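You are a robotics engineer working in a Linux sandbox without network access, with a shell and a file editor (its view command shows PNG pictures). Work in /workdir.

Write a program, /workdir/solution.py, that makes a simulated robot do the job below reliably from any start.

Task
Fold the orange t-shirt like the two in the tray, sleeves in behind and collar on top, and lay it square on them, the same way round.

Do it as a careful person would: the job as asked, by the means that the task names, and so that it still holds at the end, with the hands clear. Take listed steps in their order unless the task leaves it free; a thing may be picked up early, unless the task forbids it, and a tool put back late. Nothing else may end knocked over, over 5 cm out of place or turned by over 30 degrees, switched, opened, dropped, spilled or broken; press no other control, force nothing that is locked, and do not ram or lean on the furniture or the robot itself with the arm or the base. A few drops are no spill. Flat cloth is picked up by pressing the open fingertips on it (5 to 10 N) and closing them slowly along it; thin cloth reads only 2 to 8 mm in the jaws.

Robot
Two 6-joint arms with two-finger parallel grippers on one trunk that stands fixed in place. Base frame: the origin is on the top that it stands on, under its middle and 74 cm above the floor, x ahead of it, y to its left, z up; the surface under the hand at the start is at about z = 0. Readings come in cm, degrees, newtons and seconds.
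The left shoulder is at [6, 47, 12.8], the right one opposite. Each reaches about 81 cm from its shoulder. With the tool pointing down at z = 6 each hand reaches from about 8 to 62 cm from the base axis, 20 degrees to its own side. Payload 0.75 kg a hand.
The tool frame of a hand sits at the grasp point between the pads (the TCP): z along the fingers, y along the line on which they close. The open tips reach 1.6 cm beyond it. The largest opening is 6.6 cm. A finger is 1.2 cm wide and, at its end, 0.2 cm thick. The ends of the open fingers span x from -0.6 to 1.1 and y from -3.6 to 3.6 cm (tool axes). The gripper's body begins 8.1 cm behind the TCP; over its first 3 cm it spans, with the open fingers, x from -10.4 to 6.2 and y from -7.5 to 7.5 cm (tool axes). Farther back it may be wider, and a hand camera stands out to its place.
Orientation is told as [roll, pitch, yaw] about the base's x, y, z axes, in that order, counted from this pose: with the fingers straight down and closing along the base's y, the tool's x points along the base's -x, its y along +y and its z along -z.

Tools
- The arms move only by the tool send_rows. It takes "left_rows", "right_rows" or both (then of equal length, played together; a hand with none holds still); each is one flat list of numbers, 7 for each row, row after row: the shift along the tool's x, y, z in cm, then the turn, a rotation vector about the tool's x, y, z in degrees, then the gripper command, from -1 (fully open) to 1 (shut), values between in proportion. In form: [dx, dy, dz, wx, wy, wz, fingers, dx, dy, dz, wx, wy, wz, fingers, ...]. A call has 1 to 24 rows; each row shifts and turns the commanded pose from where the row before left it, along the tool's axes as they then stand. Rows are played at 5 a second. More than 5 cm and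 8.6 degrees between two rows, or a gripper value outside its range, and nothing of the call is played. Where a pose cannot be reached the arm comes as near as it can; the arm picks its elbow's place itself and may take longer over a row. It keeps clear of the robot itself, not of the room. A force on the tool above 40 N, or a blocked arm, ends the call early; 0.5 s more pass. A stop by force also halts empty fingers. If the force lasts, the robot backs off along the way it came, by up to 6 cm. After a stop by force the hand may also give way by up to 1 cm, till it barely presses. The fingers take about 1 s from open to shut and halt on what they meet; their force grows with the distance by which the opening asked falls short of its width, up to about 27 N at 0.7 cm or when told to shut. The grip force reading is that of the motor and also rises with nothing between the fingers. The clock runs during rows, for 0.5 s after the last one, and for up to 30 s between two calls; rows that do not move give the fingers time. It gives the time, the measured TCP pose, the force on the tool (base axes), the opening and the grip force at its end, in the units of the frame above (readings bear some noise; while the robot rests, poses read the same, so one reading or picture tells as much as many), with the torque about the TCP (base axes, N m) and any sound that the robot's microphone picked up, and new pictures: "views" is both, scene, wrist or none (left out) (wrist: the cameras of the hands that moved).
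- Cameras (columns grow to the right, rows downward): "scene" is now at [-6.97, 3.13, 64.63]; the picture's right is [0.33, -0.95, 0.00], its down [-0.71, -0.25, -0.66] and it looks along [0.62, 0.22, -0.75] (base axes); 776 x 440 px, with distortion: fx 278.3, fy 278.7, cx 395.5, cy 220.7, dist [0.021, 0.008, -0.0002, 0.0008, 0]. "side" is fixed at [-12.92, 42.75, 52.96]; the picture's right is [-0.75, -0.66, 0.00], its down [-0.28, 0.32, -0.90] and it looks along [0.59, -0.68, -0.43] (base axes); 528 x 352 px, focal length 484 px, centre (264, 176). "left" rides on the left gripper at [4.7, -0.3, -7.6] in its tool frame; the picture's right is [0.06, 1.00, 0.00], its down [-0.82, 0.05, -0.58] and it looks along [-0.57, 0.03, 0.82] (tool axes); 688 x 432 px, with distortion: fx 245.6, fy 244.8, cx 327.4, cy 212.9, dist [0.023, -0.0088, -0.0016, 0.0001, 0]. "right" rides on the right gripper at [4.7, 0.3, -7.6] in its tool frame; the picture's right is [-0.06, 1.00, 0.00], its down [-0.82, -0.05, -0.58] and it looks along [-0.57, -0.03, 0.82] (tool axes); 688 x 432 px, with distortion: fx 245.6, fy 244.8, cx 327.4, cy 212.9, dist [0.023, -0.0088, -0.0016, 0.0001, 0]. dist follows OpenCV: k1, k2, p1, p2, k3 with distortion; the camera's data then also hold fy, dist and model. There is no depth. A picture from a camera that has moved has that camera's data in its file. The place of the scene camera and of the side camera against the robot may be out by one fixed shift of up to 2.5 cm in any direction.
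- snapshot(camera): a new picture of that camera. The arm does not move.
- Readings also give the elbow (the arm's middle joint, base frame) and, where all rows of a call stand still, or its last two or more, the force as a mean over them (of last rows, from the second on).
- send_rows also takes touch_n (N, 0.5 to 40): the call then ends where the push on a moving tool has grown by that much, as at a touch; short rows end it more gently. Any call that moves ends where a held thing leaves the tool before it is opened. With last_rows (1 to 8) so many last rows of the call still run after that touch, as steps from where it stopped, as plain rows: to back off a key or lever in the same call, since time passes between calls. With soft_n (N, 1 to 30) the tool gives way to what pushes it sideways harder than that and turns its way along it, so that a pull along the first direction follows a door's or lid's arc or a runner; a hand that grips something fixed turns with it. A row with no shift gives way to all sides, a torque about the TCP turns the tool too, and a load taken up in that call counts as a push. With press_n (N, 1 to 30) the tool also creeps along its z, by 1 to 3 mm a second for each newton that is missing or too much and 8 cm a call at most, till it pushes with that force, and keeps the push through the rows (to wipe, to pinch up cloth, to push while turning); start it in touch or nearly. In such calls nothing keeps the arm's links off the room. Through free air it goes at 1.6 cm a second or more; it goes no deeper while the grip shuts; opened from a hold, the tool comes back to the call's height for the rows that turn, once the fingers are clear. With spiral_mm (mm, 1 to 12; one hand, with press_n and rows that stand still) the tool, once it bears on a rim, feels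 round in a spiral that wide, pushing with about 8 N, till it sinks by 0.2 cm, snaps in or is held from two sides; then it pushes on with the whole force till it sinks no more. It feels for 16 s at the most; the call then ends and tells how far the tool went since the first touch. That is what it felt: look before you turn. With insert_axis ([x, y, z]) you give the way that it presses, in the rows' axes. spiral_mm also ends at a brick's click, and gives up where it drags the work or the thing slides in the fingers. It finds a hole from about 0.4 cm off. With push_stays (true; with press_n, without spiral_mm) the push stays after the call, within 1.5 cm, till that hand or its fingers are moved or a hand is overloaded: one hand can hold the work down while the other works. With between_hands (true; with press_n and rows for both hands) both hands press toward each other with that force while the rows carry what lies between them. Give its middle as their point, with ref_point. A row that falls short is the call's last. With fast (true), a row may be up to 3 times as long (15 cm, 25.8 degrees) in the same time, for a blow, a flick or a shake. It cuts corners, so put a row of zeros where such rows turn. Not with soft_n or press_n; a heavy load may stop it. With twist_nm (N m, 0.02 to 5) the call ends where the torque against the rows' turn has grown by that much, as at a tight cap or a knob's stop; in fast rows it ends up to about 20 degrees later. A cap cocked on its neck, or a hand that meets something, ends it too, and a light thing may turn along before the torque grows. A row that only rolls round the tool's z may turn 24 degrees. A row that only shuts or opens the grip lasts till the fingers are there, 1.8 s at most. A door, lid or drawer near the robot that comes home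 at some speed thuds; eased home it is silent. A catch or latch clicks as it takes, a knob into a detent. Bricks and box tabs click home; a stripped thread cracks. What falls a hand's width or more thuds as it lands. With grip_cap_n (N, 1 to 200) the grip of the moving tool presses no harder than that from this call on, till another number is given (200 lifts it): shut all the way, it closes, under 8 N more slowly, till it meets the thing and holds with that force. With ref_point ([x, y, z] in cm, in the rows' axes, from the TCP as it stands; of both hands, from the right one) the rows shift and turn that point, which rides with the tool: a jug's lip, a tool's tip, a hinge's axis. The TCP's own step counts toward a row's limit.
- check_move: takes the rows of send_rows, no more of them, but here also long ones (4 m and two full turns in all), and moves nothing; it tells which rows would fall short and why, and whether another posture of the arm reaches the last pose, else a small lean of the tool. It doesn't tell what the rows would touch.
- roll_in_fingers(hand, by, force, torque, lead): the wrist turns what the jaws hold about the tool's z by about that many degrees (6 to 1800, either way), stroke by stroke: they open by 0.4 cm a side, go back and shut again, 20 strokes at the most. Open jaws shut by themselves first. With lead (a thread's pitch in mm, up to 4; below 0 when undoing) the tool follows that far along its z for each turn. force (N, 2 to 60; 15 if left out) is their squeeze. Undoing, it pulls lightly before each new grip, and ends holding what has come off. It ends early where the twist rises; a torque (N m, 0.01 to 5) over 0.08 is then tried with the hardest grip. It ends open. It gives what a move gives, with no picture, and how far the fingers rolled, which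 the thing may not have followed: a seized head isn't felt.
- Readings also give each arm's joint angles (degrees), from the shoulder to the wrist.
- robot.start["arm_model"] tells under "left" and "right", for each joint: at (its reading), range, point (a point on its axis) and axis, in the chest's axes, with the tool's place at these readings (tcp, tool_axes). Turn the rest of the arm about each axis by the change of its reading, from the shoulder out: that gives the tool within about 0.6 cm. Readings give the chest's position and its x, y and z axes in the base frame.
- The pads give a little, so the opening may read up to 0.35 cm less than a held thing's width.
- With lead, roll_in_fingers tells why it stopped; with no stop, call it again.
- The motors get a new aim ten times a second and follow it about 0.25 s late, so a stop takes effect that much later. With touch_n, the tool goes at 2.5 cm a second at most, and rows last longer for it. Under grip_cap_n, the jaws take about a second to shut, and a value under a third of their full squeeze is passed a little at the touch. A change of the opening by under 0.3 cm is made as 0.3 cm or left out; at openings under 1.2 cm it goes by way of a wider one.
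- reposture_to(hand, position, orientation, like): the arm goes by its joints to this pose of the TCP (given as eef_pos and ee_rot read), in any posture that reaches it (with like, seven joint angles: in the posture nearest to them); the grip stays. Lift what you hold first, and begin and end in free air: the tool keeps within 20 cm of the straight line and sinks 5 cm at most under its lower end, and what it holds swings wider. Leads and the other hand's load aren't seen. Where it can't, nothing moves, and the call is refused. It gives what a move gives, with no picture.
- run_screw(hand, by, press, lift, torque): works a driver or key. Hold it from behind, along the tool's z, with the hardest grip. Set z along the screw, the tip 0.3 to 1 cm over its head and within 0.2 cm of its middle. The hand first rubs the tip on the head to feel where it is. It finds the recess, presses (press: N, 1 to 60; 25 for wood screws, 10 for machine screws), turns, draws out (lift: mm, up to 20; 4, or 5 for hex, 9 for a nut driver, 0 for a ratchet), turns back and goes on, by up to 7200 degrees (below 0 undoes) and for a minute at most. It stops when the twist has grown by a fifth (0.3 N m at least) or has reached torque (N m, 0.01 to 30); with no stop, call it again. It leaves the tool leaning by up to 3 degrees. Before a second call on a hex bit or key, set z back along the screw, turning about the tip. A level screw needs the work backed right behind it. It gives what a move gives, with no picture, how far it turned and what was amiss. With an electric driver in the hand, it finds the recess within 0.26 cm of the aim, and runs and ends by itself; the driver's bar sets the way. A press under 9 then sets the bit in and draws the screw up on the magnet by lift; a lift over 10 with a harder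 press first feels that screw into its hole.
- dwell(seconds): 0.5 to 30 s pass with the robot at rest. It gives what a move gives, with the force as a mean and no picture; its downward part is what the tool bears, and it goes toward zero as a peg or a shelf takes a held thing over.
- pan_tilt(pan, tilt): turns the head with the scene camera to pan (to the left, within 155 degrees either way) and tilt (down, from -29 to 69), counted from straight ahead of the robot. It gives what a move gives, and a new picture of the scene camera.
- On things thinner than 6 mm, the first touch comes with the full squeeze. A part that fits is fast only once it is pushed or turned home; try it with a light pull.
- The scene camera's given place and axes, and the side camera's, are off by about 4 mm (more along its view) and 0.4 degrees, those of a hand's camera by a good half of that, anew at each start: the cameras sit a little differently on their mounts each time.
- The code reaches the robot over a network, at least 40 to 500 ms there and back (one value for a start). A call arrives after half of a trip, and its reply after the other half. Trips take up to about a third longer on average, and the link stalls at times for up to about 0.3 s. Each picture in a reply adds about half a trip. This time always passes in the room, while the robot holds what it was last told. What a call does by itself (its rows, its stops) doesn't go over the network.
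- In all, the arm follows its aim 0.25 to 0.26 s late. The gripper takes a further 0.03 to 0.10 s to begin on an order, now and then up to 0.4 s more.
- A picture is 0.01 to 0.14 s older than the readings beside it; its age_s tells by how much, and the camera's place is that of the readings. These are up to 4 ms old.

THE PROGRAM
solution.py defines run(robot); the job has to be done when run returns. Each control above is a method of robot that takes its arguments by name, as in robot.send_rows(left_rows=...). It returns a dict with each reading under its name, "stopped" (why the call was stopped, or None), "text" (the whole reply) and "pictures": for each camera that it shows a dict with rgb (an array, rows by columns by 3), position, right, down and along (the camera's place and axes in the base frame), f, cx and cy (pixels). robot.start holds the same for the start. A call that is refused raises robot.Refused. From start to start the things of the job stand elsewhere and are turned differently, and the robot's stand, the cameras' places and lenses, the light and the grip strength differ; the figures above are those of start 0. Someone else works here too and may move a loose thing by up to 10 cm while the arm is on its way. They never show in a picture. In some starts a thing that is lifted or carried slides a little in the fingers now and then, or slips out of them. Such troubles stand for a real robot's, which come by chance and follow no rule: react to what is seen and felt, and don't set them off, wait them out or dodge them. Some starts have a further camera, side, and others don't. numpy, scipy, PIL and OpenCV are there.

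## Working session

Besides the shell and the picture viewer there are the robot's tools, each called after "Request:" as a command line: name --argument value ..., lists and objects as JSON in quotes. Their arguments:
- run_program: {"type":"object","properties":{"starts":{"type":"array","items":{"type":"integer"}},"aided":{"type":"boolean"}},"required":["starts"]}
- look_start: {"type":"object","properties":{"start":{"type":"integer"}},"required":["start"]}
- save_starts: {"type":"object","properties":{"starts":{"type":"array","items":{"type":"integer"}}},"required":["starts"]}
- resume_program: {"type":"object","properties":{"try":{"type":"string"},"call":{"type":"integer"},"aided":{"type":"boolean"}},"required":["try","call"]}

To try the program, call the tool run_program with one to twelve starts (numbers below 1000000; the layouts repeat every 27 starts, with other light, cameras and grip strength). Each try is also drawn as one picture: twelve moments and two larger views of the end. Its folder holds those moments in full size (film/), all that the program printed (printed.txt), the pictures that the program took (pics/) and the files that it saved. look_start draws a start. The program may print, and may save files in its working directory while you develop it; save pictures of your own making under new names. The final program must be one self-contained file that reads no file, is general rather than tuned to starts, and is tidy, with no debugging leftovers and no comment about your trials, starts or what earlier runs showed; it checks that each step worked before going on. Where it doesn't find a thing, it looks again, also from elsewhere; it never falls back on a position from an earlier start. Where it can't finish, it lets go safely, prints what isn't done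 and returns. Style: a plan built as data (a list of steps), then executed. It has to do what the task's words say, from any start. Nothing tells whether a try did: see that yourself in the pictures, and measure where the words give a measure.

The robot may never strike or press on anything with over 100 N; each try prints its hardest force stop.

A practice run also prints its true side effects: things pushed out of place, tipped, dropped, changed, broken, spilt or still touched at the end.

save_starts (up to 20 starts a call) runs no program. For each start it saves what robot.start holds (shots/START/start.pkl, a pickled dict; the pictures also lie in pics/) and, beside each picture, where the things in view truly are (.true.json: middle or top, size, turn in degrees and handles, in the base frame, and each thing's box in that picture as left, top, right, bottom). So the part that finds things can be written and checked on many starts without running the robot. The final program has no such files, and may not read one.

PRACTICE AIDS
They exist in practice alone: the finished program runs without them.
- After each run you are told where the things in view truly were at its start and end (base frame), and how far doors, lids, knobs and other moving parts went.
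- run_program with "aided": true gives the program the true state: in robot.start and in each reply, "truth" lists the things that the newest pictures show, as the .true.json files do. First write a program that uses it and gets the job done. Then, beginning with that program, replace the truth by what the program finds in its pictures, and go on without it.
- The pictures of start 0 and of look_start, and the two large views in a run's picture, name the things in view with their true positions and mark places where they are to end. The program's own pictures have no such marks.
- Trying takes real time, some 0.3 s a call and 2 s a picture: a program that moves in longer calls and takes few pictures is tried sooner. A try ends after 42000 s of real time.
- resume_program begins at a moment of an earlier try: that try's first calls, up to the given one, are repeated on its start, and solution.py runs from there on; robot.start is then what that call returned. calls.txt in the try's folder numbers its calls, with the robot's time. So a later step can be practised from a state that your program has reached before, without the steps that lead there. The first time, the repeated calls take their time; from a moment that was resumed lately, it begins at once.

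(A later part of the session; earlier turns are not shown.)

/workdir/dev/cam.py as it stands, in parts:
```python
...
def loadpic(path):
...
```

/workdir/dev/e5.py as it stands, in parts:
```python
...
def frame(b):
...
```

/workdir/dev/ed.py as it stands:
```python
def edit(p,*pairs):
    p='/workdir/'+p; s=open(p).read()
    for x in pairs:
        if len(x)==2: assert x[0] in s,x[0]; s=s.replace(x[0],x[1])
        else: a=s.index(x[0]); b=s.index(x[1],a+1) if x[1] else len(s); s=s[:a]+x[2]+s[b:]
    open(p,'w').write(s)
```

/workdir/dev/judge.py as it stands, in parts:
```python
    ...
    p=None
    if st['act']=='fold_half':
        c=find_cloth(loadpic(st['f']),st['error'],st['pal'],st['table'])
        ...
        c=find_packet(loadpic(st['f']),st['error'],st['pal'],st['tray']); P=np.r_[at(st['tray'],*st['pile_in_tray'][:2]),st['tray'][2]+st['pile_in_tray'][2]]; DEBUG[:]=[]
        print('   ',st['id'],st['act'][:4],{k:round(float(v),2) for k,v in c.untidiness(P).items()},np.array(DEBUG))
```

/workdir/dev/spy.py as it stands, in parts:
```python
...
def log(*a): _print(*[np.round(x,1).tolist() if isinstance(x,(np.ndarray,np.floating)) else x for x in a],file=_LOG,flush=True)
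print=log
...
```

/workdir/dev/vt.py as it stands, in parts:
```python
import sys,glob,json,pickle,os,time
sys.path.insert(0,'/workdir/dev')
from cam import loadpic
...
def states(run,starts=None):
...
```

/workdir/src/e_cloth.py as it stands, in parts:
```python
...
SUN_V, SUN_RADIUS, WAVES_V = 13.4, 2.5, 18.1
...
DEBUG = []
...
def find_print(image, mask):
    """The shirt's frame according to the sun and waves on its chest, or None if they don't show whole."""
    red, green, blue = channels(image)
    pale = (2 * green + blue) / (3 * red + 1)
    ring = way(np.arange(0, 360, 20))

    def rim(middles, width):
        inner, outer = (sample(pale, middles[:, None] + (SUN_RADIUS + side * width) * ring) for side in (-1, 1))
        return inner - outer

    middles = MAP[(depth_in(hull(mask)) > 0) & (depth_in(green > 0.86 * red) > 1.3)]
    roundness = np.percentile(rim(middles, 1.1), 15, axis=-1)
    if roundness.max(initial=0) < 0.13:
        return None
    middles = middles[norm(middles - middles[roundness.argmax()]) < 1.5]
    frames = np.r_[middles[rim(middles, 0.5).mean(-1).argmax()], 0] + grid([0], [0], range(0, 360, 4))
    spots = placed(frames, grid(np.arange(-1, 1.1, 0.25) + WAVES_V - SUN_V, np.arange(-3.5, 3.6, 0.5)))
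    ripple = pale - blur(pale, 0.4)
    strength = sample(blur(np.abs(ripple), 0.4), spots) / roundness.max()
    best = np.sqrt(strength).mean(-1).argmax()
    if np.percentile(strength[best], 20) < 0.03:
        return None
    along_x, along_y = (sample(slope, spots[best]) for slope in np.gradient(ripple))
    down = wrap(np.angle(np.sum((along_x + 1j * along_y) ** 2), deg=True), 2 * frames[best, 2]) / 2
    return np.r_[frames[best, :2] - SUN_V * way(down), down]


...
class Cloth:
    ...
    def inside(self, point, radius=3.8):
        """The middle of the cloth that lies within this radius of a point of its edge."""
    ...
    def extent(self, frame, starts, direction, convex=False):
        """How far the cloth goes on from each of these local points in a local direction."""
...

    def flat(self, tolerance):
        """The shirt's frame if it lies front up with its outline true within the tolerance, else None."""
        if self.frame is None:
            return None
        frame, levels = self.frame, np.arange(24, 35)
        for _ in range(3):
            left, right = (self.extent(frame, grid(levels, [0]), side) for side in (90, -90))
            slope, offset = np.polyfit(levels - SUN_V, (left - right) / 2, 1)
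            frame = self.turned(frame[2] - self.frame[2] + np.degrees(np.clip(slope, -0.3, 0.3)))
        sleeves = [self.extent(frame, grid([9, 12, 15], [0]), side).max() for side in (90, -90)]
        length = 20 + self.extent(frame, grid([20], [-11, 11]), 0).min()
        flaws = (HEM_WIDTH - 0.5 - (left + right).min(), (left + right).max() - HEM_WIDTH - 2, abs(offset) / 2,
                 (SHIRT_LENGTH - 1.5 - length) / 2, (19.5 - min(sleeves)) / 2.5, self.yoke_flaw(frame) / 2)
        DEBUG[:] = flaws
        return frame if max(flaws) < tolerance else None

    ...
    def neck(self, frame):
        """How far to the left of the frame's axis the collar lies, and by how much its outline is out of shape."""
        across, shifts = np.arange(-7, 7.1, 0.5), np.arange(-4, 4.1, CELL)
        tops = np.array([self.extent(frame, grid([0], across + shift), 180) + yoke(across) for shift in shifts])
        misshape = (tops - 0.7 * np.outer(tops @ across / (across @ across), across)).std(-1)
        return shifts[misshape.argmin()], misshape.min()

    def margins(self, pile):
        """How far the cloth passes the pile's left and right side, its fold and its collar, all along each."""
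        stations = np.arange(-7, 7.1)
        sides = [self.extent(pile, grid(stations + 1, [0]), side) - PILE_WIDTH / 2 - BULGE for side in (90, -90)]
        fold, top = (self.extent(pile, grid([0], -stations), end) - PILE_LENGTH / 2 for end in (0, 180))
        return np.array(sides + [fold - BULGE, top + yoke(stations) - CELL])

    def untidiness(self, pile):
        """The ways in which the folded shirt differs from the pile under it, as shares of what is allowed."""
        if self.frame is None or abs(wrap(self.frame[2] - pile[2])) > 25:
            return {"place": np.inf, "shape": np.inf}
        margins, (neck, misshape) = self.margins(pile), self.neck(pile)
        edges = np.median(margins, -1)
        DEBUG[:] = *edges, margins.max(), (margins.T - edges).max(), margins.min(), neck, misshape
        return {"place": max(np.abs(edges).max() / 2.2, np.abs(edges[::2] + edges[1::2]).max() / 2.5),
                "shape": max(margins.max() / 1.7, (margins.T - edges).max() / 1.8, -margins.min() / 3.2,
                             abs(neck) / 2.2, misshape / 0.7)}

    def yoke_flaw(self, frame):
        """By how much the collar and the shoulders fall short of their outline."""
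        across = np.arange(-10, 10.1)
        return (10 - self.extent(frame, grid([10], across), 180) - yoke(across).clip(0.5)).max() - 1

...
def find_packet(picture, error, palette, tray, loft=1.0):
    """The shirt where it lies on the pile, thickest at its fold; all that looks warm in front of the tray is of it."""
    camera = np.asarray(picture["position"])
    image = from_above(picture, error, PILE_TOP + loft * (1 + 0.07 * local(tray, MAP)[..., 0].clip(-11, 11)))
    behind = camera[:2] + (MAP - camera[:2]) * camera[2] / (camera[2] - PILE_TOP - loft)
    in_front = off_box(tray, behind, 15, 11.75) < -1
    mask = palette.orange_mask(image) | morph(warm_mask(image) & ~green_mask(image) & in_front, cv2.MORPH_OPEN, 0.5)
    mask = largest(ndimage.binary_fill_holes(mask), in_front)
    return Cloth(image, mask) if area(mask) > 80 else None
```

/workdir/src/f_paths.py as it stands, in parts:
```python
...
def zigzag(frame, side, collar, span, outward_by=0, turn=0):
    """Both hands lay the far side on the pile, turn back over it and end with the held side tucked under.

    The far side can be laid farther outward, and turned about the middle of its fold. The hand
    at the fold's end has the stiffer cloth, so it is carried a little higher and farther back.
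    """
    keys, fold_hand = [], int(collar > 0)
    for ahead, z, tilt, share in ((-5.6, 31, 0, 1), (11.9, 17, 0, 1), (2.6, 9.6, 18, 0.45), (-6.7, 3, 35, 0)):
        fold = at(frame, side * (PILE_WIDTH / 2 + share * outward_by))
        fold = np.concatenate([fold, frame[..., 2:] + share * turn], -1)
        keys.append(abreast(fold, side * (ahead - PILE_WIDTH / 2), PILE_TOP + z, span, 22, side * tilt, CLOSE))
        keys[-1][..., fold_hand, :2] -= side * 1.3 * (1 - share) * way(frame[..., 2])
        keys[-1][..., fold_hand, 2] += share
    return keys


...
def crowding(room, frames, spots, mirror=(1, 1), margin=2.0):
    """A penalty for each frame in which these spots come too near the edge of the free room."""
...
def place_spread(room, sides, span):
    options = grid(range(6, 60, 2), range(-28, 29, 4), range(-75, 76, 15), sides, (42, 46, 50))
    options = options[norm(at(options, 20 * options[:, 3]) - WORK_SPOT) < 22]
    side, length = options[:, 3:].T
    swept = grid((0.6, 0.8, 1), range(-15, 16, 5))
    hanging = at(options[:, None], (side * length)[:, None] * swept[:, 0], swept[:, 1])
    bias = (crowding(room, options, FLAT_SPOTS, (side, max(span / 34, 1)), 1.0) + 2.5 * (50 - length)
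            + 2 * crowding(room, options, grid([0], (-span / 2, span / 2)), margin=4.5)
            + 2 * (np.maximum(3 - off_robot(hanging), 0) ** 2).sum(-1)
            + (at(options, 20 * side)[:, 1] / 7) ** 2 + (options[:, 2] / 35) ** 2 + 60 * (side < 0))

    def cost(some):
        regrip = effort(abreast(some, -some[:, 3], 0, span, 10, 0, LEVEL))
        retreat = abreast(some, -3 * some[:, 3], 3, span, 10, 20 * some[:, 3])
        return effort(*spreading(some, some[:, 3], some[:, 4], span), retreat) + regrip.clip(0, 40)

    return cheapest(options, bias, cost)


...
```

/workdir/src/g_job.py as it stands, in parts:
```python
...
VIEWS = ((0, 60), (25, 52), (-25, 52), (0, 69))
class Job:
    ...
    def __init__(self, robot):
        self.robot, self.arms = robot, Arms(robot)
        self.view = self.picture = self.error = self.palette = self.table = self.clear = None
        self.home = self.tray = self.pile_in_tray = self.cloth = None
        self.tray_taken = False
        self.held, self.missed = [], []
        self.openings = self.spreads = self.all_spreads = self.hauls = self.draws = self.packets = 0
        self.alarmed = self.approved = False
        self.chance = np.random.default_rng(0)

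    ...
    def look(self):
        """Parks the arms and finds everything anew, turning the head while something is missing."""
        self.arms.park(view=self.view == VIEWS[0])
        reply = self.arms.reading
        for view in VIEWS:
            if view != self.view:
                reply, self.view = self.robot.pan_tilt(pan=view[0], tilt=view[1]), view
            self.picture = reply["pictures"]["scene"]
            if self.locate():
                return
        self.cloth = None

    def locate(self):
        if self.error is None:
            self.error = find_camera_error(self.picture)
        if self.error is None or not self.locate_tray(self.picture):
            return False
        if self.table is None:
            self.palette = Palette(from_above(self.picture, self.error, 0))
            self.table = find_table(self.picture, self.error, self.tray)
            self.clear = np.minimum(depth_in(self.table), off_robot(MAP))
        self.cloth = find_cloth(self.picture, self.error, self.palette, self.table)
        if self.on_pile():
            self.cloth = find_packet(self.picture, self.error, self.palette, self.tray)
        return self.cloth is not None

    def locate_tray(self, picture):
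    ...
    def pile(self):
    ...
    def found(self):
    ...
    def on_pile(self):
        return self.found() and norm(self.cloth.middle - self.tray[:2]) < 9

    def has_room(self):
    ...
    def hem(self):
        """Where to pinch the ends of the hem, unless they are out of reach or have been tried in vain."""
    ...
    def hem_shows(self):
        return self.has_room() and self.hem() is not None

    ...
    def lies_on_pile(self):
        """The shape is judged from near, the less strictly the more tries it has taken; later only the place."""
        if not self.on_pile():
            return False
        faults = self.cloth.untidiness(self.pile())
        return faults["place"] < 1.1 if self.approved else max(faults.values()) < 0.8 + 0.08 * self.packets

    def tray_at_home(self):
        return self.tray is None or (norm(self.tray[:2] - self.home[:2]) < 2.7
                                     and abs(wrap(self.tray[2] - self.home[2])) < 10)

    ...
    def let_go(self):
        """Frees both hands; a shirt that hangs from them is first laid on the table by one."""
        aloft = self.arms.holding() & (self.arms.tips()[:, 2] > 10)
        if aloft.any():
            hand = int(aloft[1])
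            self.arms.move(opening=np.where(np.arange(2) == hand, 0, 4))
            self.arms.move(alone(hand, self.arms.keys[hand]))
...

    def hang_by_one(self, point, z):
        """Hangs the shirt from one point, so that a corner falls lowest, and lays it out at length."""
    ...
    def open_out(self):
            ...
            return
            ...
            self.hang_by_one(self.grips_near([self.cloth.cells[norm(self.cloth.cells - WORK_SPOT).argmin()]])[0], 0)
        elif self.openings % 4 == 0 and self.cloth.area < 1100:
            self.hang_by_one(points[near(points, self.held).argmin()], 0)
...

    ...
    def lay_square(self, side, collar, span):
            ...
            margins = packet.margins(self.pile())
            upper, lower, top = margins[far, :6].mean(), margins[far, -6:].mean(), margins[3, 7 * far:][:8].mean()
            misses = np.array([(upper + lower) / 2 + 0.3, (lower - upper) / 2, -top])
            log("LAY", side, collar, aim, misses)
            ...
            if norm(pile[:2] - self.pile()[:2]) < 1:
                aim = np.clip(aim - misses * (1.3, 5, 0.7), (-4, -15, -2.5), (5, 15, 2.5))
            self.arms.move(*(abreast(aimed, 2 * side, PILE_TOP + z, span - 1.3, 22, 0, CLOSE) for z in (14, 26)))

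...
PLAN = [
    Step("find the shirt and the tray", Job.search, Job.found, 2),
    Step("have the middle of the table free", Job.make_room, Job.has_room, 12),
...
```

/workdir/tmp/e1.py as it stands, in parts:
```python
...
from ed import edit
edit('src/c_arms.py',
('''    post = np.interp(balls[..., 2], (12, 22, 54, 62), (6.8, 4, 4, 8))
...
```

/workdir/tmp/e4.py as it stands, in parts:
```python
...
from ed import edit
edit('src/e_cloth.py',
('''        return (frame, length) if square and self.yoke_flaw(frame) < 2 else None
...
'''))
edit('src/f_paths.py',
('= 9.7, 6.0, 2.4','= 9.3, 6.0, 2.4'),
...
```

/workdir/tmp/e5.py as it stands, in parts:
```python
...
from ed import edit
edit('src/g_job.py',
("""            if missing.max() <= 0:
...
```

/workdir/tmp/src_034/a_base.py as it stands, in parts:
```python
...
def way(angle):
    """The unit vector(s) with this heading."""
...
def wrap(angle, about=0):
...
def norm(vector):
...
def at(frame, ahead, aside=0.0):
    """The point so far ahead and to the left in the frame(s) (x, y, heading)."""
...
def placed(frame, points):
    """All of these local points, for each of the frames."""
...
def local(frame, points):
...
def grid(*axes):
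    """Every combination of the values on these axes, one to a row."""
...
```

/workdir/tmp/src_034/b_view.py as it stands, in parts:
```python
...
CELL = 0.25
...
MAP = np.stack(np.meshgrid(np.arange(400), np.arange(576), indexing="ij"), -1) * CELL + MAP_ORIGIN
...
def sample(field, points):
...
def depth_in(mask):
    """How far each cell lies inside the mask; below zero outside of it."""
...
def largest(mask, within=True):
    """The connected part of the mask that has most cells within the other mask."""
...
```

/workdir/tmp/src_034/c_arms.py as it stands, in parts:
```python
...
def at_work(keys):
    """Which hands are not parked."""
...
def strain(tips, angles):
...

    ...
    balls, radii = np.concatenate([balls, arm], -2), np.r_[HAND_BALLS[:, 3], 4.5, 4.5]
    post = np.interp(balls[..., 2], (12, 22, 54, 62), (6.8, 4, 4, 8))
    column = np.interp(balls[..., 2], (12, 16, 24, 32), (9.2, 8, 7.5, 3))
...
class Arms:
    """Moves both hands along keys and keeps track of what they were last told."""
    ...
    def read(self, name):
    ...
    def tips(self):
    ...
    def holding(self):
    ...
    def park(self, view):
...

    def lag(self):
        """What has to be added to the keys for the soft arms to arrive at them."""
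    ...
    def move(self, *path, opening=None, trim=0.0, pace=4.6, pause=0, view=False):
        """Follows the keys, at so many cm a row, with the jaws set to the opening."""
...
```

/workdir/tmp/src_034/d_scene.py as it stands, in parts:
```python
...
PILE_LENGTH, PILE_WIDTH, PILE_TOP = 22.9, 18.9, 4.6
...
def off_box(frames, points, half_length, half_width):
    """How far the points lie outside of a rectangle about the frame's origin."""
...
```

```bash
cd /workdir && cat > tmp/e6.py <<'EOF'
import sys; sys.path.insert(0,'/workdir/dev')
from ed import edit
edit('src/e_cloth.py',
("""    def flat(self, tolerance):""",'''    def outermost(self, frame, starts, direction):
        """Like extent, but on past any gap, such as a hand in front of the cloth."""
        steps = np.arange(22, 0, -CELL / 2)
        rays = placed(frame, starts)[:, None] + steps[:, None] * way(frame[2] + direction)
        return ((sample(self.mask, rays) > 0.5) * (steps + CELL * 0.75)).max(-1)

    def flat(self, tolerance):'''),
("sides = [self.extent(pile, grid(stations + 1","sides = [self.outermost(pile, grid(stations + 1"),
("fold, top = (self.extent(pile,","fold, top = (self.outermost(pile,"))
EOF
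python3 tmp/e6.py; cat > dev/layfit.py <<'EOF'
exec(open('/workdir/dev/vt.py').read())
import re
np.set_printoptions(precision=1,suppress=True,sign=' ',floatmode='fixed',linewidth=200)
def tq(t,s):
    o,g=t['orange t-shirt'],t['folded green t-shirt']; P=np.r_[g['centre'][:2],g['yaw']-90]
    n=np.r_[local(P,o['neck'][:2])*(1,s),o['neck'][2]]
    if 'corners' not in o: return n,np.full(4,np.nan),P
    c=local(P,np.array(o['corners'])[:,:2])*(1,s); q=np.array([c[(c@d).argmax()] for d in ((-1,-1),(1,-1),(-1,1),(1,1))])
    return n,q[:,1],P
for run in sys.argv[1:]:
  seen={}
  for st in states(run):
    if st['act']!='fold_sides' or not st.get('on_pile'): continue
    M=[l.split() for l in open(st['dir']+'/log.txt') if l.startswith('M fin')]; i=seen[st['dir']]=seen.get(st['dir'],-1)+1
    collar,side=int(M[i][2]),int(M[i][3]); s=-side*collar; far=int(side!=collar)
    rec={k:r for k,t,r in pickle.load(open(st['dir']+'/rec.pkl','rb'))}
    fs=[x for x in sorted(glob.glob(st['dir']+'/v*lay_square*scene.png')) if st['k0']<int(os.path.basename(x)[1:4])<=st['k']]
    for f in fs[:1]+fs[1:][-1:]:
        pic=loadpic(f); k=int(os.path.basename(f)[1:4]); t=dict(st['truth']); t.update({x['name']:x for x in rec[k]['truth']})
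        n,q,P=tq(t,s); T=np.r_[at(P,0.7,-0.5),P[2]-1.5]
        c=find_packet(pic,st['error'],st['pal'],T,1.8); m=c.margins(P)
        up,lo,top=np.median(m[far,:6]),np.median(m[far,-6:]),np.median(m[3,7*far:][:8])
        line=f"{st['s']:3d}:{k:3d} c{collar:2d} s{side:2d} cam {local(P,pic['position'][:2])*(1,s)/10} meas {np.array([up,lo,top])} true neck {n} far {q[:2]}"
        if f==fs[-1]: n,q,_=tq(st['truth'],s); line+=f" FIN {n} {q}"
        print(line)
EOF
python3 dev/layfit.py 034 038
```

```text
 81: 41 c-1 s-1 cam [-4.0 -2.5] meas [-0.7 -0.4 -0.0] true neck [-10.5  -0.3   5.6] far [-8.2 -9.0]
 81: 46 c-1 s-1 cam [-4.0 -2.5] meas [-0.4 -0.3  0.3] true neck [-10.8  -0.6   5.7] far [-9.1 -9.8] FIN [-10.7  -1.0   4.8] [-9.9 -8.8  9.4  9.5]
 82: 50 c-1 s-1 cam [-3.7 -2.5] meas [ 0.4 -0.0 -0.6] true neck [-10.0  -1.4   5.8] far [-9.8 -8.1]
 82: 55 c-1 s-1 cam [-3.7 -2.5] meas [-0.7 -0.4  0.6] true neck [-11.2  -1.1   5.3] far [-8.7 -7.7] FIN [-11.2  -1.3   4.6] [-9.2 -8.6 10.1  8.8]
 83: 42 c-1 s-1 cam [-3.8 -2.8] meas [-0.3 -0.1  0.4] true neck [-10.5   0.2   5.5] far [-9.1 -8.2]
 83: 47 c-1 s-1 cam [-3.8 -2.8] meas [-0.6  0.4  1.5] true neck [-11.6   0.4   5.4] far [-8.1 -6.0] FIN [-11.7   0.1   4.6] [-8.7 -7.5 10.6  9.3]
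 85: 56 c-1 s-1 cam [-3.7 -2.5] meas [-0.1 -0.9 -0.8] true neck [-9.4 -0.8  4.7] far [-9.3 -6.4]
 85: 61 c-1 s-1 cam [-3.7 -2.5] meas [-0.2 -0.3  0.8] true neck [-11.1  -0.7   4.7] far [-9.0 -7.5] FIN [-11.3  -0.7   4.5] [-9.4 -8.3  9.1  9.0]
 86: 42 c 1 s 1 cam [ 3.1  3.9] meas [-0.4 -1.1  0.0] true neck [-9.9  0.2  5.7] far [-8.5 -5.8]
 86: 52 c 1 s 1 cam [ 3.1  3.9] meas [ 0.9  0.1 -0.9] true neck [-9.4  0.5  5.5] far [-10.2  -8.6] FIN [-9.2  0.3  5.0] [-10.3  -8.4  10.1   9.7]
 87: 42 c-1 s-1 cam [-3.9 -2.1] meas [-2.2 -2.5 -1.0] true neck [-10.4   0.4   6.8] far [-7.2 -6.2]
 87: 47 c-1 s-1 cam [-3.9 -2.1] meas [-0.3 -0.3  1.1] true neck [-12.0   0.8   6.5] far [-9.0 -9.2] FIN [-11.7  -3.3   4.4] [-12.2 -12.0   7.6   3.6]
 88: 49 c-1 s-1 cam [-3.7 -2.5] meas [-0.6 -1.6 -0.0] true neck [-10.1   0.3   5.6] far [-9.2 -6.6]
 88: 54 c-1 s-1 cam [-3.7 -2.5] meas [-0.1 -0.6  0.8] true neck [-10.9   0.7   5.1] far [-9.1 -7.8] FIN [-11.0   0.8   4.7] [-9.8 -9.0 10.4  9.5]
 89: 41 c-1 s-1 cam [-3.8 -2.2] meas [ 0.9 -0.1  0.2] true neck [-9.9  0.2  4.9] far [-9.5 -7.9]
 89: 46 c-1 s-1 cam [-3.8 -2.2] meas [ 0.3 -0.2  0.9] true neck [-10.9   0.3   5.2] far [-8.1 -7.8] FIN [-11.0  -0.0   4.9] [-8.9 -8.9  9.7  8.5]
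 90: 43 c 1 s 1 cam [ 3.1  3.6] meas [ 0.2 -0.1 -0.3] true neck [-9.8 -0.1  5.4] far [-9.1 -7.0] FIN [-9.4 -0.7  4.7] [-9.6 -6.9 10.0 10.1]
 91: 72 c 1 s 1 cam [ 1.9  3.8] meas [-0.3 -0.1  1.0] true neck [-9.8  3.8  5.6] far [-7.5 -7.5]
 91: 82 c 1 s 1 cam [ 1.9  3.8] meas [-0.3 -0.2  0.2] true neck [-9.3  3.5  5.3] far [-8.2 -8.2] FIN [-9.6  3.2  5.1] [-8.7 -8.6  9.3 10.4]
 94: 54 c-1 s-1 cam [-2.7 -1.7] meas [ 0.4 -0.0  0.3] true neck [-10.9  -1.3   4.7] far [-9.7 -7.4]
 94: 59 c-1 s-1 cam [-2.7 -1.7] meas [-0.6 -1.1  1.3] true neck [-11.9  -1.1   4.7] far [-8.7 -6.5] FIN [-11.9  -1.5   4.6] [-9.3 -7.2  9.2  9.9]
 95: 41 c-1 s-1 cam [-3.3 -2.9] meas [-0.8 -1.4 -1.1] true neck [-9.7 -1.0  6.0] far [-8.7 -5.9]
 95: 46 c-1 s-1 cam [-3.3 -2.9] meas [ 0.1  0.4  0.7] true neck [-11.2  -0.5   5.9] far [-9.1 -8.2] FIN [-11.5  -0.6   5.7] [-9.2 -6.8  9.2  7.8]
 96: 42 c 1 s 1 cam [ 1.3  3.8] meas [ 0.4 -0.5 -0.2] true neck [-9.7 -0.0  5.4] far [-9.5 -8.3] FIN [-9.8 -0.2  4.7] [-10.0  -8.4   8.6   8.8]
 98: 44 c-1 s-1 cam [-3.6 -3.1] meas [ 1.1 -0.1 -0.8] true neck [-9.3 -1.6  4.7] far [-10.5  -6.6]
 98: 49 c-1 s-1 cam [-3.6 -3.1] meas [-0.3 -1.1  0.5] true neck [-10.8  -1.4   4.7] far [-9.6 -6.6] FIN [-11.0  -1.5   4.7] [-10.0  -6.9   9.6   8.8]
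100: 51 c-1 s 1 cam [-3.5  2.6] meas [-0.3 -0.6 -0.5] true neck [-9.7  0.1  4.8] far [-8.9 -8.4]
100: 71 c-1 s 1 cam [-3.5  2.6] meas [ 2.8  0.9  2.0] true neck [-12.1  -0.2   4.5] far [-15.6 -12.7] FIN [-12.1  -0.0   4.2] [-15.5 -12.7   9.3   9.5]
101: 72 c-1 s-1 cam [-3.7 -2.4] meas [ 0.1 -0.0  0.2] true neck [-10.4   0.5   5.3] far [-9.4 -8.3] FIN [-10.1   0.5   4.7] [-9.5 -8.5  9.9  9.4]
103: 41 c-1 s-1 cam [-3.8 -2.2] meas [-0.8 -2.4  0.3] true neck [-10.2   0.6   5.2] far [-9.0 -4.0]
103: 46 c-1 s-1 cam [-3.8 -2.2] meas [ 0.4  0.6  0.8] true neck [-10.6   1.4   4.9] far [-9.8 -9.6] FIN [-10.8   1.4   4.7] [-10.4  -9.7  11.1   9.8]
103:122 c-1 s 1 cam [-4.1  2.3] meas [-2.0 -1.1  0.1] true neck [-10.1   0.1   4.7] far [-6.6 -8.1]
103:137 c-1 s 1 cam [-4.1  2.3] meas [ 1.2  0.3  0.8] true neck [-10.8   0.5   5.0] far [-10.3  -9.5] FIN [-10.6   0.4   4.7] [-10.5  -9.5  10.9   9.3]
104: 45 c 1 s 1 cam [ 1.0  3.7] meas [ 0.4  0.3 -1.0] true neck [-9.3  0.1  5.6] far [-8.6 -9.5]
104: 50 c 1 s 1 cam [ 1.0  3.7] meas [ 0.2 -0.3 -0.4] true neck [-10.3  -0.1   5.8] far [-7.9 -8.1] FIN [-9.4 -0.0  5.4] [-7.9 -7.4  8.8  8.6]
104:177 c-1 s 1 cam [-3.8  2.2] meas [-0.6 -0.5  0.5] true neck [-10.9  -0.2   4.7] far [-8.2 -8.6]
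104:202 c-1 s 1 cam [-3.8  2.2] meas [ 3.4  0.9  3.8] true neck [-13.3   0.3   3.7] far [-14.1 -13.6] FIN [-13.2   1.1   2.9] [-13.2 -13.3   9.0   9.2]
105: 70 c-1 s 1 cam [-3.8  2.4] meas [-1.3 -1.3 -0.6] true neck [-10.5  -0.7   4.8] far [-7.4 -7.5]
105: 90 c-1 s 1 cam [-3.8  2.4] meas [ 2.8  1.1  2.8] true neck [-12.7  -1.0   4.1] far [-14.1 -12.7] FIN [-12.3  -1.1   3.1] [-14.1 -12.7   8.7   9.4]
106: 44 c 1 s-1 cam [ 2.8 -3.2] meas [-0.1 -0.9  1.1] true neck [-10.4   1.2   6.3] far [-10.5  -6.5]
106: 59 c 1 s-1 cam [ 2.8 -3.2] meas [ 0.2  0.1 -0.9] true neck [-8.7  1.1  5.9] far [-9.9 -8.2] FIN [-8.4  0.5  4.7] [-10.3  -8.5   8.2   8.7]
106:170 c-1 s 1 cam [-3.7  2.5] meas [-2.3 -2.3 -1.2] true neck [-9.7 -0.6  4.7] far [-5.6 -6.2]
106:180 c-1 s 1 cam [-3.7  2.5] meas [-1.1 -0.6  1.3] true neck [-12.0   0.2   4.5] far [-8.1 -9.0] FIN [-11.3   2.0   4.8] [-7.1 -9.2 11.9  9.8]
107: 65 c 1 s 1 cam [-0.6  3.7] meas [-0.8 -2.3 -2.4] true neck [-9.0 -0.0  4.7] far [-8.9 -6.8]
107: 80 c 1 s 1 cam [-0.6  3.7] meas [-0.5 -0.6  0.8] true neck [-12.1   0.1   4.4] far [-8.9 -6.9] FIN [-12.2   0.1   3.2] [-8.6 -6.7 11.1  8.6]
107:149 c-1 s-1 cam [ 4.2 -2.5] meas [-1.6 -1.8  0.0] true neck [-10.5  -2.0   5.8] far [-7.3 -7.4]
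107:159 c-1 s-1 cam [ 4.2 -2.5] meas [-0.3  0.4 -0.5] true neck [-9.1 -2.6  6.0] far [-7.7 -8.8] FIN [-8.7 -2.7  4.7] [-7.2 -9.1  9.3  8.9]
121: 99 c-1 s-1 cam [-2.7 -1.8] meas [ 0.4 -1.3 -0.4] true neck [-9.9 -0.4  5.8] far [-9.8 -6.2]
121:104 c-1 s-1 cam [-2.7 -1.8] meas [-0.3 -0.3 -0.2] true neck [-10.0   0.1   5.3] far [-8.8 -7.9] FIN [-10.3   0.4   5.0] [-8.9 -8.4  9.1  9.1]
```

```bash
cd /workdir && cat > dev/rel.py <<'EOF'
# usage: rel.py RUN.. : how neck (u) and held corners move from the last lay through release and pats
exec(open('/workdir/dev/layfit.py').read().split('for run in')[0])
for run in sys.argv[1:]:
  seen={}
  for st in states(run):
    if st['act']!='fold_sides' or not st.get('on_pile'): continue
    M=[l.split() for l in open(st['dir']+'/log.txt') if l.startswith('M fin')]; i=seen[st['dir']]=seen.get(st['dir'],-1)+1
    collar,side=int(M[i][2]),int(M[i][3]); s=-side*collar
    rec=[x for x in pickle.load(open(st['dir']+'/rec.pkl','rb')) if st['k0']<x[0]<=st['k']]
    j=max(i for i,x in enumerate(rec) if 'lay_square' in x[1]); out=[]
    class R: start=rec[j][2]
    for k,tag,r in rec[j:]:
        t=dict(st['truth']); t.update({x['name']:x for x in r['truth']}); n,q,P=tq(t,s); out.append([n[1],q[2],q[3],t['orange t-shirt']['top_z']])
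        if k==rec[j][0]: tips=(local(P,Arms(R).tips()[:,:2])*(1,s))[::collar]
    out=np.array(out)[[0,1,2,4,6,8]].T
    print(f"{st['id']:8s}{collar:2d}{side:3d} tips",tips[:,1],'neck',out[0],'heldc',out[1],'heldf',out[2,[0,2,5]],'top',out[3,[2,5]])
EOF
python3 dev/rel.py 034 038
```

```text
81:55   -1 -1 tips [ 6.8  8.1] neck [-0.6 -0.8 -0.8 -0.8 -0.9 -1.0] heldc [ 8.2  8.5  9.0  9.4  9.4  9.4] heldf [ 8.8  9.3  9.5] top [ 10.2   8.7]
82:64   -1 -1 tips [ 6.9  8.3] neck [-1.1 -1.2 -1.3 -1.3 -1.3 -1.3] heldc [  8.5   8.9   9.6  10.2  10.2  10.1] heldf [ 8.0  8.6  8.8] top [ 8.9  8.1]
83:56   -1 -1 tips [ 7.0  8.2] neck [ 0.4  0.2  0.2  0.1  0.2  0.1] heldc [  8.5   8.9  10.4  10.6  10.6  10.6] heldf [ 8.0  8.7  9.3] top [ 9.4  8.2]
85:70   -1 -1 tips [ 7.3  8.4] neck [-0.7 -0.7 -0.6 -0.7 -0.5 -0.7] heldc [ 7.5  8.0  9.0  9.2  9.3  9.1] heldf [ 8.7  9.4  9.0] top [ 9.1  7.9]
86:61    1  1 tips [ 7.2  8.4] neck [ 0.5  0.4  0.4  0.5  0.4  0.3] heldc [  8.3   9.2  10.0  10.3  10.2  10.1] heldf [ 9.1  9.4  9.7] top [ 9.6  8.2]
87:56   -1 -1 tips [ 7.2  8.5] neck [ 0.8  0.7  0.7  0.6  0.4 -3.3] heldc [  8.9   9.3  11.1  10.7  10.6   7.6] heldf [ 8.3  7.9  3.6] top [ 9.4  8.2]
88:63   -1 -1 tips [ 7.3  8.3] neck [ 0.7  0.8  0.8  0.8  0.8  0.8] heldc [  8.5   9.0  10.4  10.4  10.4  10.4] heldf [ 7.8  9.6  9.5] top [ 9.6  7.8]
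89:55   -1 -1 tips [ 7.2  8.5] neck [ 0.3  0.2  0.2  0.1  0.1 -0.0] heldc [ 7.8  8.4  8.8  9.8  9.7  9.7] heldf [ 8.6  8.8  8.5] top [ 8.8  8.1]
90:52    1  1 tips [ 6.9  8.2] neck [-0.1 -0.4 -0.3 -0.3 -0.4 -0.7] heldc [  7.2   8.4   9.6   9.7  10.3  10.0] heldf [  8.7  10.0  10.1] top [ 9.2  7.9]
91:91    1  1 tips [ 7.1  8.4] neck [ 3.5  3.5  3.4  3.6  3.6  3.2] heldc [ 8.6  9.0  9.5  9.6  9.6  9.3] heldf [  9.5   9.8  10.4] top [ 9.1  7.9]
94:68   -1 -1 tips [ 6.9  8.0] neck [-1.1 -1.2 -1.2 -1.3 -1.3 -1.5] heldc [ 6.9  6.7  7.6  7.7  9.3  9.2] heldf [ 8.7  9.6  9.9] top [ 9.4  7.7]
95:55   -1 -1 tips [ 6.7  7.8] neck [-0.5 -0.6 -0.5 -0.5 -0.5 -0.6] heldc [ 7.4  7.9  8.8  9.2  9.2  9.2] heldf [ 8.2  8.6  7.8] top [ 8.8  8.1]
96:51    1  1 tips [ 6.8  8.1] neck [-0.0 -0.2 -0.2 -0.1 -0.2 -0.2] heldc [ 5.0  5.1  7.7  8.6  8.6  8.6] heldf [ 8.6  8.9  8.8] top [ 8.7  8.0]
98:58   -1 -1 tips [ 6.8  8.0] neck [-1.4 -1.5 -1.5 -1.6 -1.5 -1.5] heldc [ 7.5  8.2  9.2  9.6  9.6  9.6] heldf [ 8.2  8.8  8.8] top [ 8.3  7.5]
100:80  -1  1 tips [ 6.6  8.1] neck [-0.2 -0.3 -0.0 -0.0 -0.0 -0.0] heldc [ 7.6  7.9  9.2  9.3  9.3  9.3] heldf [ 9.0  9.5  9.5] top [ 7.7  7.7]
101:81  -1 -1 tips [ 6.7  7.9] neck [ 0.5  0.6  0.6  0.6  0.5  0.5] heldc [  8.3   8.7   9.8  10.1   9.9   9.9] heldf [ 8.2  8.3  9.4] top [ 9.9  8.4]
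103:55  -1 -1 tips [ 7.3  8.2] neck [ 1.4  1.4  1.4  1.3  1.4  1.4] heldc [  8.3   8.8  10.8  11.1  11.1  11.1] heldf [ 8.2  9.6  9.8] top [ 9.4  8.1]
103:146 -1  1 tips [ 6.5  8.1] neck [ 0.5  0.5  0.6  0.4  0.4  0.4] heldc [  7.9   7.9  10.7  10.9  10.9  10.9] heldf [ 8.3  8.9  9.3] top [ 8.2  7.7]
104:59   1  1 tips [ 6.7  8.1] neck [-0.1  0.2  0.2  0.2  0.3 -0.0] heldc [ 7.7  7.6  8.5  8.7  8.6  8.8] heldf [ 7.8  8.5  8.6] top [ 9.8  8.5]
104:211 -1  1 tips [ 6.9  8.4] neck [ 0.3  0.2  1.2  1.1  1.2  1.1] heldc [ 7.1  7.3  9.8  9.0  8.9  9.0] heldf [ 8.0  9.1  9.2] top [ 7.7  7.6]
105:99  -1  1 tips [ 6.5  8.1] neck [-1.0 -0.9 -1.0 -1.1 -1.1 -1.1] heldc [ 7.4  7.7  8.7  8.7  8.7  8.7] heldf [ 8.7  9.3  9.4] top [ 7.5  7.2]
106:68   1 -1 tips [ 6.8  8.2] neck [ 1.1  0.9  0.9  0.9  0.6  0.5] heldc [ 6.5  6.6  8.5  8.5  8.3  8.2] heldf [ 8.3  8.7  8.7] top [ 8.1  7.9]
106:189 -1  1 tips [ 6.6  8.4] neck [ 0.2  1.4  2.4  2.2  2.0  2.0] heldc [  8.4   9.7  11.9  11.9  11.9  11.9] heldf [ 9.0  9.8  9.8] top [ 8.5  7.9]
107:89   1  1 tips [ 7.0  8.2] neck [ 0.1 -0.2 -0.2  0.1  0.1  0.1] heldc [  9.1   9.0  10.6  11.1  11.1  11.0] heldf [ 7.0  8.3  8.6] top [ 10.7   8.8]
107:168 -1 -1 tips [ 6.4  7.9] neck [-2.6 -2.7 -2.7 -2.5 -2.7 -2.7] heldc [ 8.2  7.7  8.5  9.5  9.3  9.3] heldf [ 7.8  8.9  8.9] top [ 9.4  8.0]
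121:113 -1 -1 tips [ 6.8  8.2] neck [ 0.1  0.2  0.3  0.3  0.4  0.4] heldc [ 7.8  8.3  9.1  9.1  9.1  9.1] heldf [ 8.6  9.1  9.1] top [ 8.5  7.9]
```

```bash
cd /workdir && cat > tmp/e7.py <<'EOF'
import sys; sys.path.insert(0,'/workdir/dev')
from ed import edit
edit('src/e_cloth.py',
("    def untidiness(self, pile):","    def yoke_flaw",'''    def untidiness(self, pile):
        """The worst way in which the folded shirt differs from the pile under it, as a share of what is allowed."""
        if self.frame is None or abs(wrap(self.frame[2] - pile[2])) > 25:
            return np.inf
        margins, (neck, misshape) = self.margins(pile), self.neck(pile)
        halves = np.stack([np.median(margins[:, :8], -1), np.median(margins[:, 7:], -1)], -1)
        edges, skews = halves.max(-1), np.diff(halves)
        sticking_out = margins - halves.mean(-1, keepdims=True) - skews * np.linspace(-1, 1, margins.shape[-1])
        faults = (np.abs(halves).max() / 2.5, np.abs(edges[::2] + edges[1::2]).max() / 2.5, np.abs(skews).max() / 2.2,
                  sticking_out.max() / 1.8, -sticking_out.min() / 2.5, abs(neck) / 2.2, misshape / 0.7)
        DEBUG[:] = *edges, *faults
        return max(faults)

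'''),
("mask = largest(ndimage.binary_fill_holes(mask), in_front)","mask = largest(ndimage.binary_fill_holes(mask & (off_box(tray, MAP, 15, 11.75) < 4)), in_front)"),
("tops = np.array([self.extent(frame, grid([0], across + shift), 180)","tops = np.array([self.extent(frame, grid([0], across + shift), 180)"))
edit('src/c_arms.py',
("(6.8, 4, 4, 8)","(6.8, 4.8, 4.8, 8)"),
("    def lag(self):",'''    def back_off(self):
        """Brings the hands forward without turning them, if one is aloft close by the robot's body."""
        aloft = at_work(self.keys) & (self.keys[:, 2] > 7)
        if (aloft & (self.keys[:, 0] < 18)).any():
            step = np.outer(aloft, np.eye(9)[0])
            self.move(*(self.keys + 1.4 * count * step for count in range(1, 7)))

    def lag(self):'''))
edit('src/f_paths.py',
("+ 2 * crowding(room, options, grid([0], (-span / 2, span / 2)), margin=4.5)","+ 4 * crowding(room, options, grid((-3, 2), (-span / 2, span / 2)), (side, 1), 3.5)"),
("(-6.7, 3, 35, 0)","(-6.5, 3, 35, 0)"),("side * 1.3 * (1 - share)","side * 1.5 * (1 - share)"))
edit('src/g_job.py',
("""        self.arms.park(view=self.view == VIEWS[0])
""","""        self.cloth = None
        self.arms.park(view=self.view == VIEWS[0])
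"""),
("""        if self.error is None or not self.locate_tray(self.picture):
            return False
""","""        tray_shows = self.error is not None and self.locate_tray(self.picture)
        if self.error is None or self.tray is None:
            return False
"""),
("""            self.cloth = find_packet(self.picture, self.error, self.palette, self.tray)
        return self.cloth is not None""","""            self.cloth = find_packet(self.picture, self.error, self.palette, self.tray)
        return self.on_pile() or (self.found() and tray_shows)"""),
("return self.found() and norm(self.cloth.middle - self.tray[:2]) < 9","return self.found() and sample(self.cloth.mask, self.tray[:2]) > 0.5"),
("        return self.has_room() and self.hem() is not None","        return self.has_room() and not self.on_pile() and self.hem() is not None"),
("""        \"\"\"The shape is judged from near""","    def tray_at_home",'''        """The shape is judged from near, the less strictly the more tries it has taken; later only the place."""
        if not self.on_pile():
            return False
        if self.approved:
            return self.cloth.frame is None or norm(at(self.cloth.frame, SUN_V) - at(self.pile(), 2.5)) < 4
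        return self.cloth.untidiness(self.pile()) < 0.75 + 0.08 * self.packets

'''),
("""        if self.on_pile():
            self.hang_by_one(at(self.pile(), *self.chance.uniform((-8, -5), (-5, 5))), PILE_TOP + 1)
""","""        if self.on_pile():
            cells, collar = self.cloth.cells, at(self.pile(), *self.chance.uniform((-8, -5), (-5, 5)))
            self.hang_by_one(self.cloth.inside(cells[norm(cells - collar).argmin()]), PILE_TOP + 1)
"""),
("self.openings % 4 == 0 and self.cloth.area < 1100","self.openings % 7 == 0 and self.cloth.area < 1100"),
("""            upper, lower, top = margins[far, :6].mean(), margins[far, -6:].mean(), margins[3, 7 * far:][:8].mean()
            misses = np.array([(upper + lower) / 2 + 0.3, (lower - upper) / 2, -top])""",
"""            upper, lower, top = map(np.median, (margins[far, :6], margins[far, -6:], margins[3, 7 * far:][:8]))
            misses = np.array([(upper + lower) / 2 + 0.25, (lower - upper) / 2, 0.2 - top])"""),
("misses * (1.3, 5, 0.7)","misses * (1.1, 4.5, 0.6)"),
("Job.found, 2)","Job.found, 5)"))
edit('dev/judge.py',("{k:round(float(v),2) for k,v in c.untidiness(P).items()}","round(c.untidiness(P),2),c.frame is not None and local(P,at(c.frame,SUN_V))"),("if st['act']=='fold_half':","if 0:"))
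EOF
python3 tmp/e7.py && python3 dev/judge.py 034 038; cat dev/bright.py
```

```text
    81:55 fold 0.5 [ 3.5 -0.7] [-0.0  0.3 -0.7  0.4  0.5  0.1  0.3  0.4  0.4  0.3  0.3]
    81:62 retu 0.57 [ 3.7  1.7] [ 0.6 -0.1 -0.4  0.2  0.5  0.2  0.4  0.3  0.5  0.6  0.4]
    82:64 fold 0.68 [ 2.4 -1.0] [-0.4  0.7 -0.4  1.1  0.6  0.3  0.5  0.6  0.4  0.7  0.3]
    82:71 retu 0.65 [ 2.4  0.9] [-0.0 -0.0 -0.5  1.1  0.7  0.2  0.5  0.5  0.5  0.6  0.3]
    83:56 fold 0.97 [ 2.7 -1.2] [ 0.1  1.1  0.9  1.6  0.6  1.0  0.4  0.2  0.9  0.1  0.3]
    83:63 retu 0.96 [ 3.3  1.0] [ 0.2  0.9  0.9  1.4  0.6  0.9  0.4  0.3  1.0  0.0  0.4]
    85:70 fold 0.65 [ 2.2 -0.0] [ 0.4  0.6 -0.9  1.3  0.7  0.4  0.3  0.3  0.3  0.5  0.2]
    85:77 retu 0.58 [ 2.7  1.2] [ 0.9 -0.0 -0.4  0.9  0.5  0.3  0.4  0.4  0.6  0.3  0.4]
    86:61 fold 0.84 [ 2.4  0.0] [ 0.9  1.2  0.2 -0.7  0.5  0.8  0.3  0.1  0.2  0.1  0.2]
    87:56 fold 3.84 [ 3.1  3.2] [ 3.4 -2.3 -0.9  1.5  1.4  0.4  0.8  0.9  3.8  1.7  1.0]
    88:63 fold 0.79 [ 2.4 -0.7] [ 0.5  1.5 -1.1  0.9  0.6  0.8  0.3  0.4  0.3  0.3  0.3]
    88:70 retu 0.79 [ 3.2  0.6] [ 0.9  1.1 -0.4  0.7  0.4  0.8  0.2  0.5  0.4  0.2  0.4]
    89:55 fold 0.59 [ 2.4 -0.3] [ 1.0  0.5 -1.3  0.9  0.6  0.6  0.2  0.2  0.2  0.1  0.3]
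    89:62 retu 0.53 [ 3.1  0.4] [-0.5  0.9 -1.1  0.8  0.5  0.1  0.2  0.5  0.3  0.1  0.3]
    90:52 fold 0.54 [ 1.4  0.8] [ 0.2  0.7  0.5 -0.2  0.3  0.4  0.3  0.5  0.5  0.5  0.3]
    91:91 fold 1.25 [ 1.6  0.5] [ 0.6  2.3 -0.2  0.3  0.9  1.1  0.7  0.7  0.8  1.2  0.5]
    94:68 fold 0.88 [ 1.5 -0.3] [-0.4  0.9  0.2  2.0  0.8  0.9  0.5  0.5  0.5  0.8  0.4]
    94:75 retu 0.88 [ 1.9  0.4] [-0.4  0.9  0.2  2.0  0.8  0.9  0.7  0.5  0.5  0.7  0.3]
    95:55 fold 0.65 [ 2.2 -0.9] [ 0.6  0.3 -1.3  1.1  0.6  0.4  0.2  0.3  0.7  0.1  0.3]
    95:62 retu 0.71 [ 2.9  0.6] [ 0.5 -0.4 -1.2  0.8  0.7  0.1  0.3  0.7  0.4  0.2  0.4]
    96:51 fold 0.4 [ 2.3  1.2] [ 0.9 -0.0  0.2 -0.0  0.4  0.4  0.4  0.2  0.3  0.1  0.3]
    96:58 retu 0.43 [ 3.6  0.8] [ 0.7  0.1  0.2  0.2  0.3  0.3  0.4  0.4  0.4  0.0  0.4]
    98:58 fold 0.8 [ 3.0 -0.4] [ 0.1  0.9  0.6  1.0  0.4  0.7  0.7  0.4  0.8  0.8  0.3]
    98:65 make 1.0 [ 3.7  1.0] [ 0.6  0.1  1.7  0.8  0.7  1.0  0.8  0.5  0.7  0.7  0.4]
    100:80 fold 1.37 [ 0.5  0.9] [ 0.2  3.2 -1.9  2.5  1.3  1.4  0.6  0.2  0.3  0.1  0.3]
    100:88 make 2.72 [ 0.3  1.9] [ 0.9  5.9 -2.4  3.0  2.3  2.7  0.6  0.2  0.4  0.0  0.4]
    101:81 fold 0.59 [ 3.7 -0.9] [ 0.1  1.2  1.4 -0.2  0.5  0.5  0.4  0.6  0.3  0.1  0.4]
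    101:88 make inf False []
    103:55 fold 0.97 [ 2.3 -0.9] [ 1.4  1.1 -1.6  1.1  0.7  1.0  0.3  0.5  0.9  0.6  0.4]
    103:62 make 0.99 [ 2.7 -0.1] [ 1.4  1.1 -1.0  0.9  0.6  1.0  0.4  0.3  0.4  0.3  0.4]
    103:146 fold 1.27 [ 2.8  0.4] [ 1.6  1.6 -1.6  1.0  0.7  1.3  0.3  0.5  0.4  0.3  0.4]
    103:153 make 1.47 [ 3.2  0.9] [ 2.1  1.6 -1.1  0.6  0.8  1.5  0.8  0.4  0.4  0.3  0.5]
    104:59 fold 0.52 [ 2.3  0.5] [ 0.2 -0.4  0.1  0.1  0.2  0.1  0.2  0.4  0.5  0.2  0.3]
    104:66 retu inf [-10.9   0.8] []
    104:211 fold 4.35 [-0.2  1.1] [ 0.7  3.6 -3.3  4.1  1.7  1.7  0.6  0.4  4.3  0.9  0.4]
    105:99 fold 1.27 [ 0.8  0.2] [ 0.1  3.1 -2.0  3.1  1.2  1.3  0.5  0.3  0.2  0.1  0.3]
    106:68 fold 0.62 [ 2.1  0.0] [ 0.6  0.5  1.1 -0.7  0.6  0.4  0.4  0.3  0.3  0.3  0.3]
    106:75 make 0.67 [ 4.2  0.0] [ 0.9  0.6  1.4 -0.9  0.7  0.6  0.7  0.4  0.6  0.2  0.5]
    106:189 fold 0.91 [ 3.0  1.4] [ 2.1 -0.2 -0.3  0.4  0.8  0.8  0.3  0.6  0.4  0.9  0.6]
    107:89 fold 1.25 [-0.6  0.9] [-0.1  0.4 -2.6  1.9  1.3  0.3  0.4  0.2  0.2  0.2  0.3]
    107:96 make 1.35 [-2.2  0.5] [-0.1  0.7 -3.0  1.0  1.4  0.8  0.3  0.4  0.7  0.1  0.3]
    107:168 fold 0.67 [ 2.6 -0.2] [ 0.2  0.5  1.1  0.1  0.5  0.5  0.7  0.6  0.3  0.6  0.6]
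    107:175 make 1.25 [ 2.2  1.8] [ 0.2 -0.4  1.7  0.4  0.7  0.8  0.8  0.9  0.4  1.2  0.8]
    121:113 fold 0.4 [ 2.8 -0.4] [ 0.3 -0.2 -0.6  0.3  0.4  0.2  0.2  0.3  0.2  0.1  0.3]
    121:120 retu 0.43 [ 2.8 -0.3] [-0.5  0.5 -0.4  0.4  0.4  0.0  0.3  0.3  0.2  0.1  0.2]
exec(open('/workdir/dev/vt.py').read())
out=[]
for d in glob.glob('shots/*'):
    p=loadpic(d+'/pics/000_scene.png'); im=from_above(p,np.zeros(6),0); m=(norm(MAP-(14,0))<22)&(im.max(-1)>110)
    out.append((np.percentile(im[m],75,axis=0),d))
out.sort(key=lambda x:-x[0].sum())
print([(d[6:],c.astype(int).tolist()) for c,d in out[:24]],[(d[6:],c.astype(int).tolist()) for c,d in out[-6:]],len(out))
ims=[]
for c,d in out[:8]:
    ims.append(np.hstack([cv2.resize(cv2.imread(f'{d}/pics/000_{n}.png'),(w,220)) for n,w in(('scene',388),('left',280),('right',280))])); cv2.putText(ims[-1],d[6:],(3,15),0,0.6,(0,0,255),2)
mont(ims,'/workdir/tmp/m.png',2)
```

```bash
cd /workdir && cat > tmp/e8.py <<'EOF'
import sys; sys.path.insert(0,'/workdir/dev')
from ed import edit
edit('src/e_cloth.py',
("""        if self.frame is None or abs(wrap(self.frame[2] - pile[2])) > 25:
            return np.inf
        margins, (neck""","        margins, (neck"),
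("depth_in(green > 0.86 * red) > 1.3","depth_in((green > 0.86 * red) & (green < 1.15 * red)) > 1.3"))
edit('src/g_job.py',
("return self.cloth.frame is None or norm(at(self.cloth.frame, SUN_V) - at(self.pile(), 2.5)) < 4","return norm(self.cloth.middle - self.pile()[:2]) < 4"),
("""        aloft = self.arms.holding() & (self.arms.tips()[:, 2] > 10)
""","""        self.arms.back_off()
        aloft = self.arms.holding() & (self.arms.tips()[:, 2] > 10)
"""))
EOF
python3 tmp/e8.py; python3 dev/bright.py | cut -c1-900; ls runs/034_start93/*.png; python3 - <<'EOF'
import cv2,glob,numpy as np
fs=sorted(glob.glob('/workdir/runs/034_start93/v*.png'))
cv2.imwrite('/workdir/tmp/m2.png',np.vstack([cv2.resize(cv2.imread(fs[0]),None,fx=1.6,fy=1.6)]))
EOF
```

```text
[('22', [248, 252, 214]), ('93', [255, 254, 198]), ('32', [254, 240, 188]), ('218', [254, 236, 190]), ('19', [255, 239, 186]), ('205', [254, 236, 177]), ('254', [254, 231, 180]), ('11', [254, 227, 182]), ('24', [250, 227, 180]), ('225', [246, 224, 186]), ('17', [247, 222, 176]), ('0', [250, 222, 165]), ('5', [239, 219, 175]), ('1', [241, 218, 173]), ('230', [238, 221, 162]), ('18', [232, 217, 168]), ('229', [229, 212, 177]), ('222', [252, 203, 159]), ('21', [234, 213, 167]), ('239', [245, 210, 153]), ('224', [238, 211, 153]), ('245', [230, 207, 164]), ('248', [231, 206, 163]), ('28', [214, 206, 175])] [('213', [189, 171, 139]), ('207', [193, 164, 134]), ('255', [203, 164, 120]), ('15', [187, 163, 135]), ('10', [196, 162, 123]), ('3', [167, 149, 117])] 100
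runs/034_start93/film.png
runs/034_start93/v002_attempt.look_scene.png
runs/034_start93/v003_attempt.look_scene.png
runs/034_start93/v004_attempt.look_scene.png
runs/034_start93/v005_attempt.look_scene.png
runs/034_start93/v007_attempt.look_scene.png
runs/034_start93/v008_attempt.look_scene.png
runs/034_start93/v009_attempt.look_scene.png
runs/034_start93/v010_attempt.look_scene.png
runs/034_start93/v012_attempt.look_scene.png
runs/034_start93/v013_attempt.look_scene.png
runs/034_start93/v014_attempt.look_scene.png
runs/034_start93/v015_attempt.look_scene.png
```

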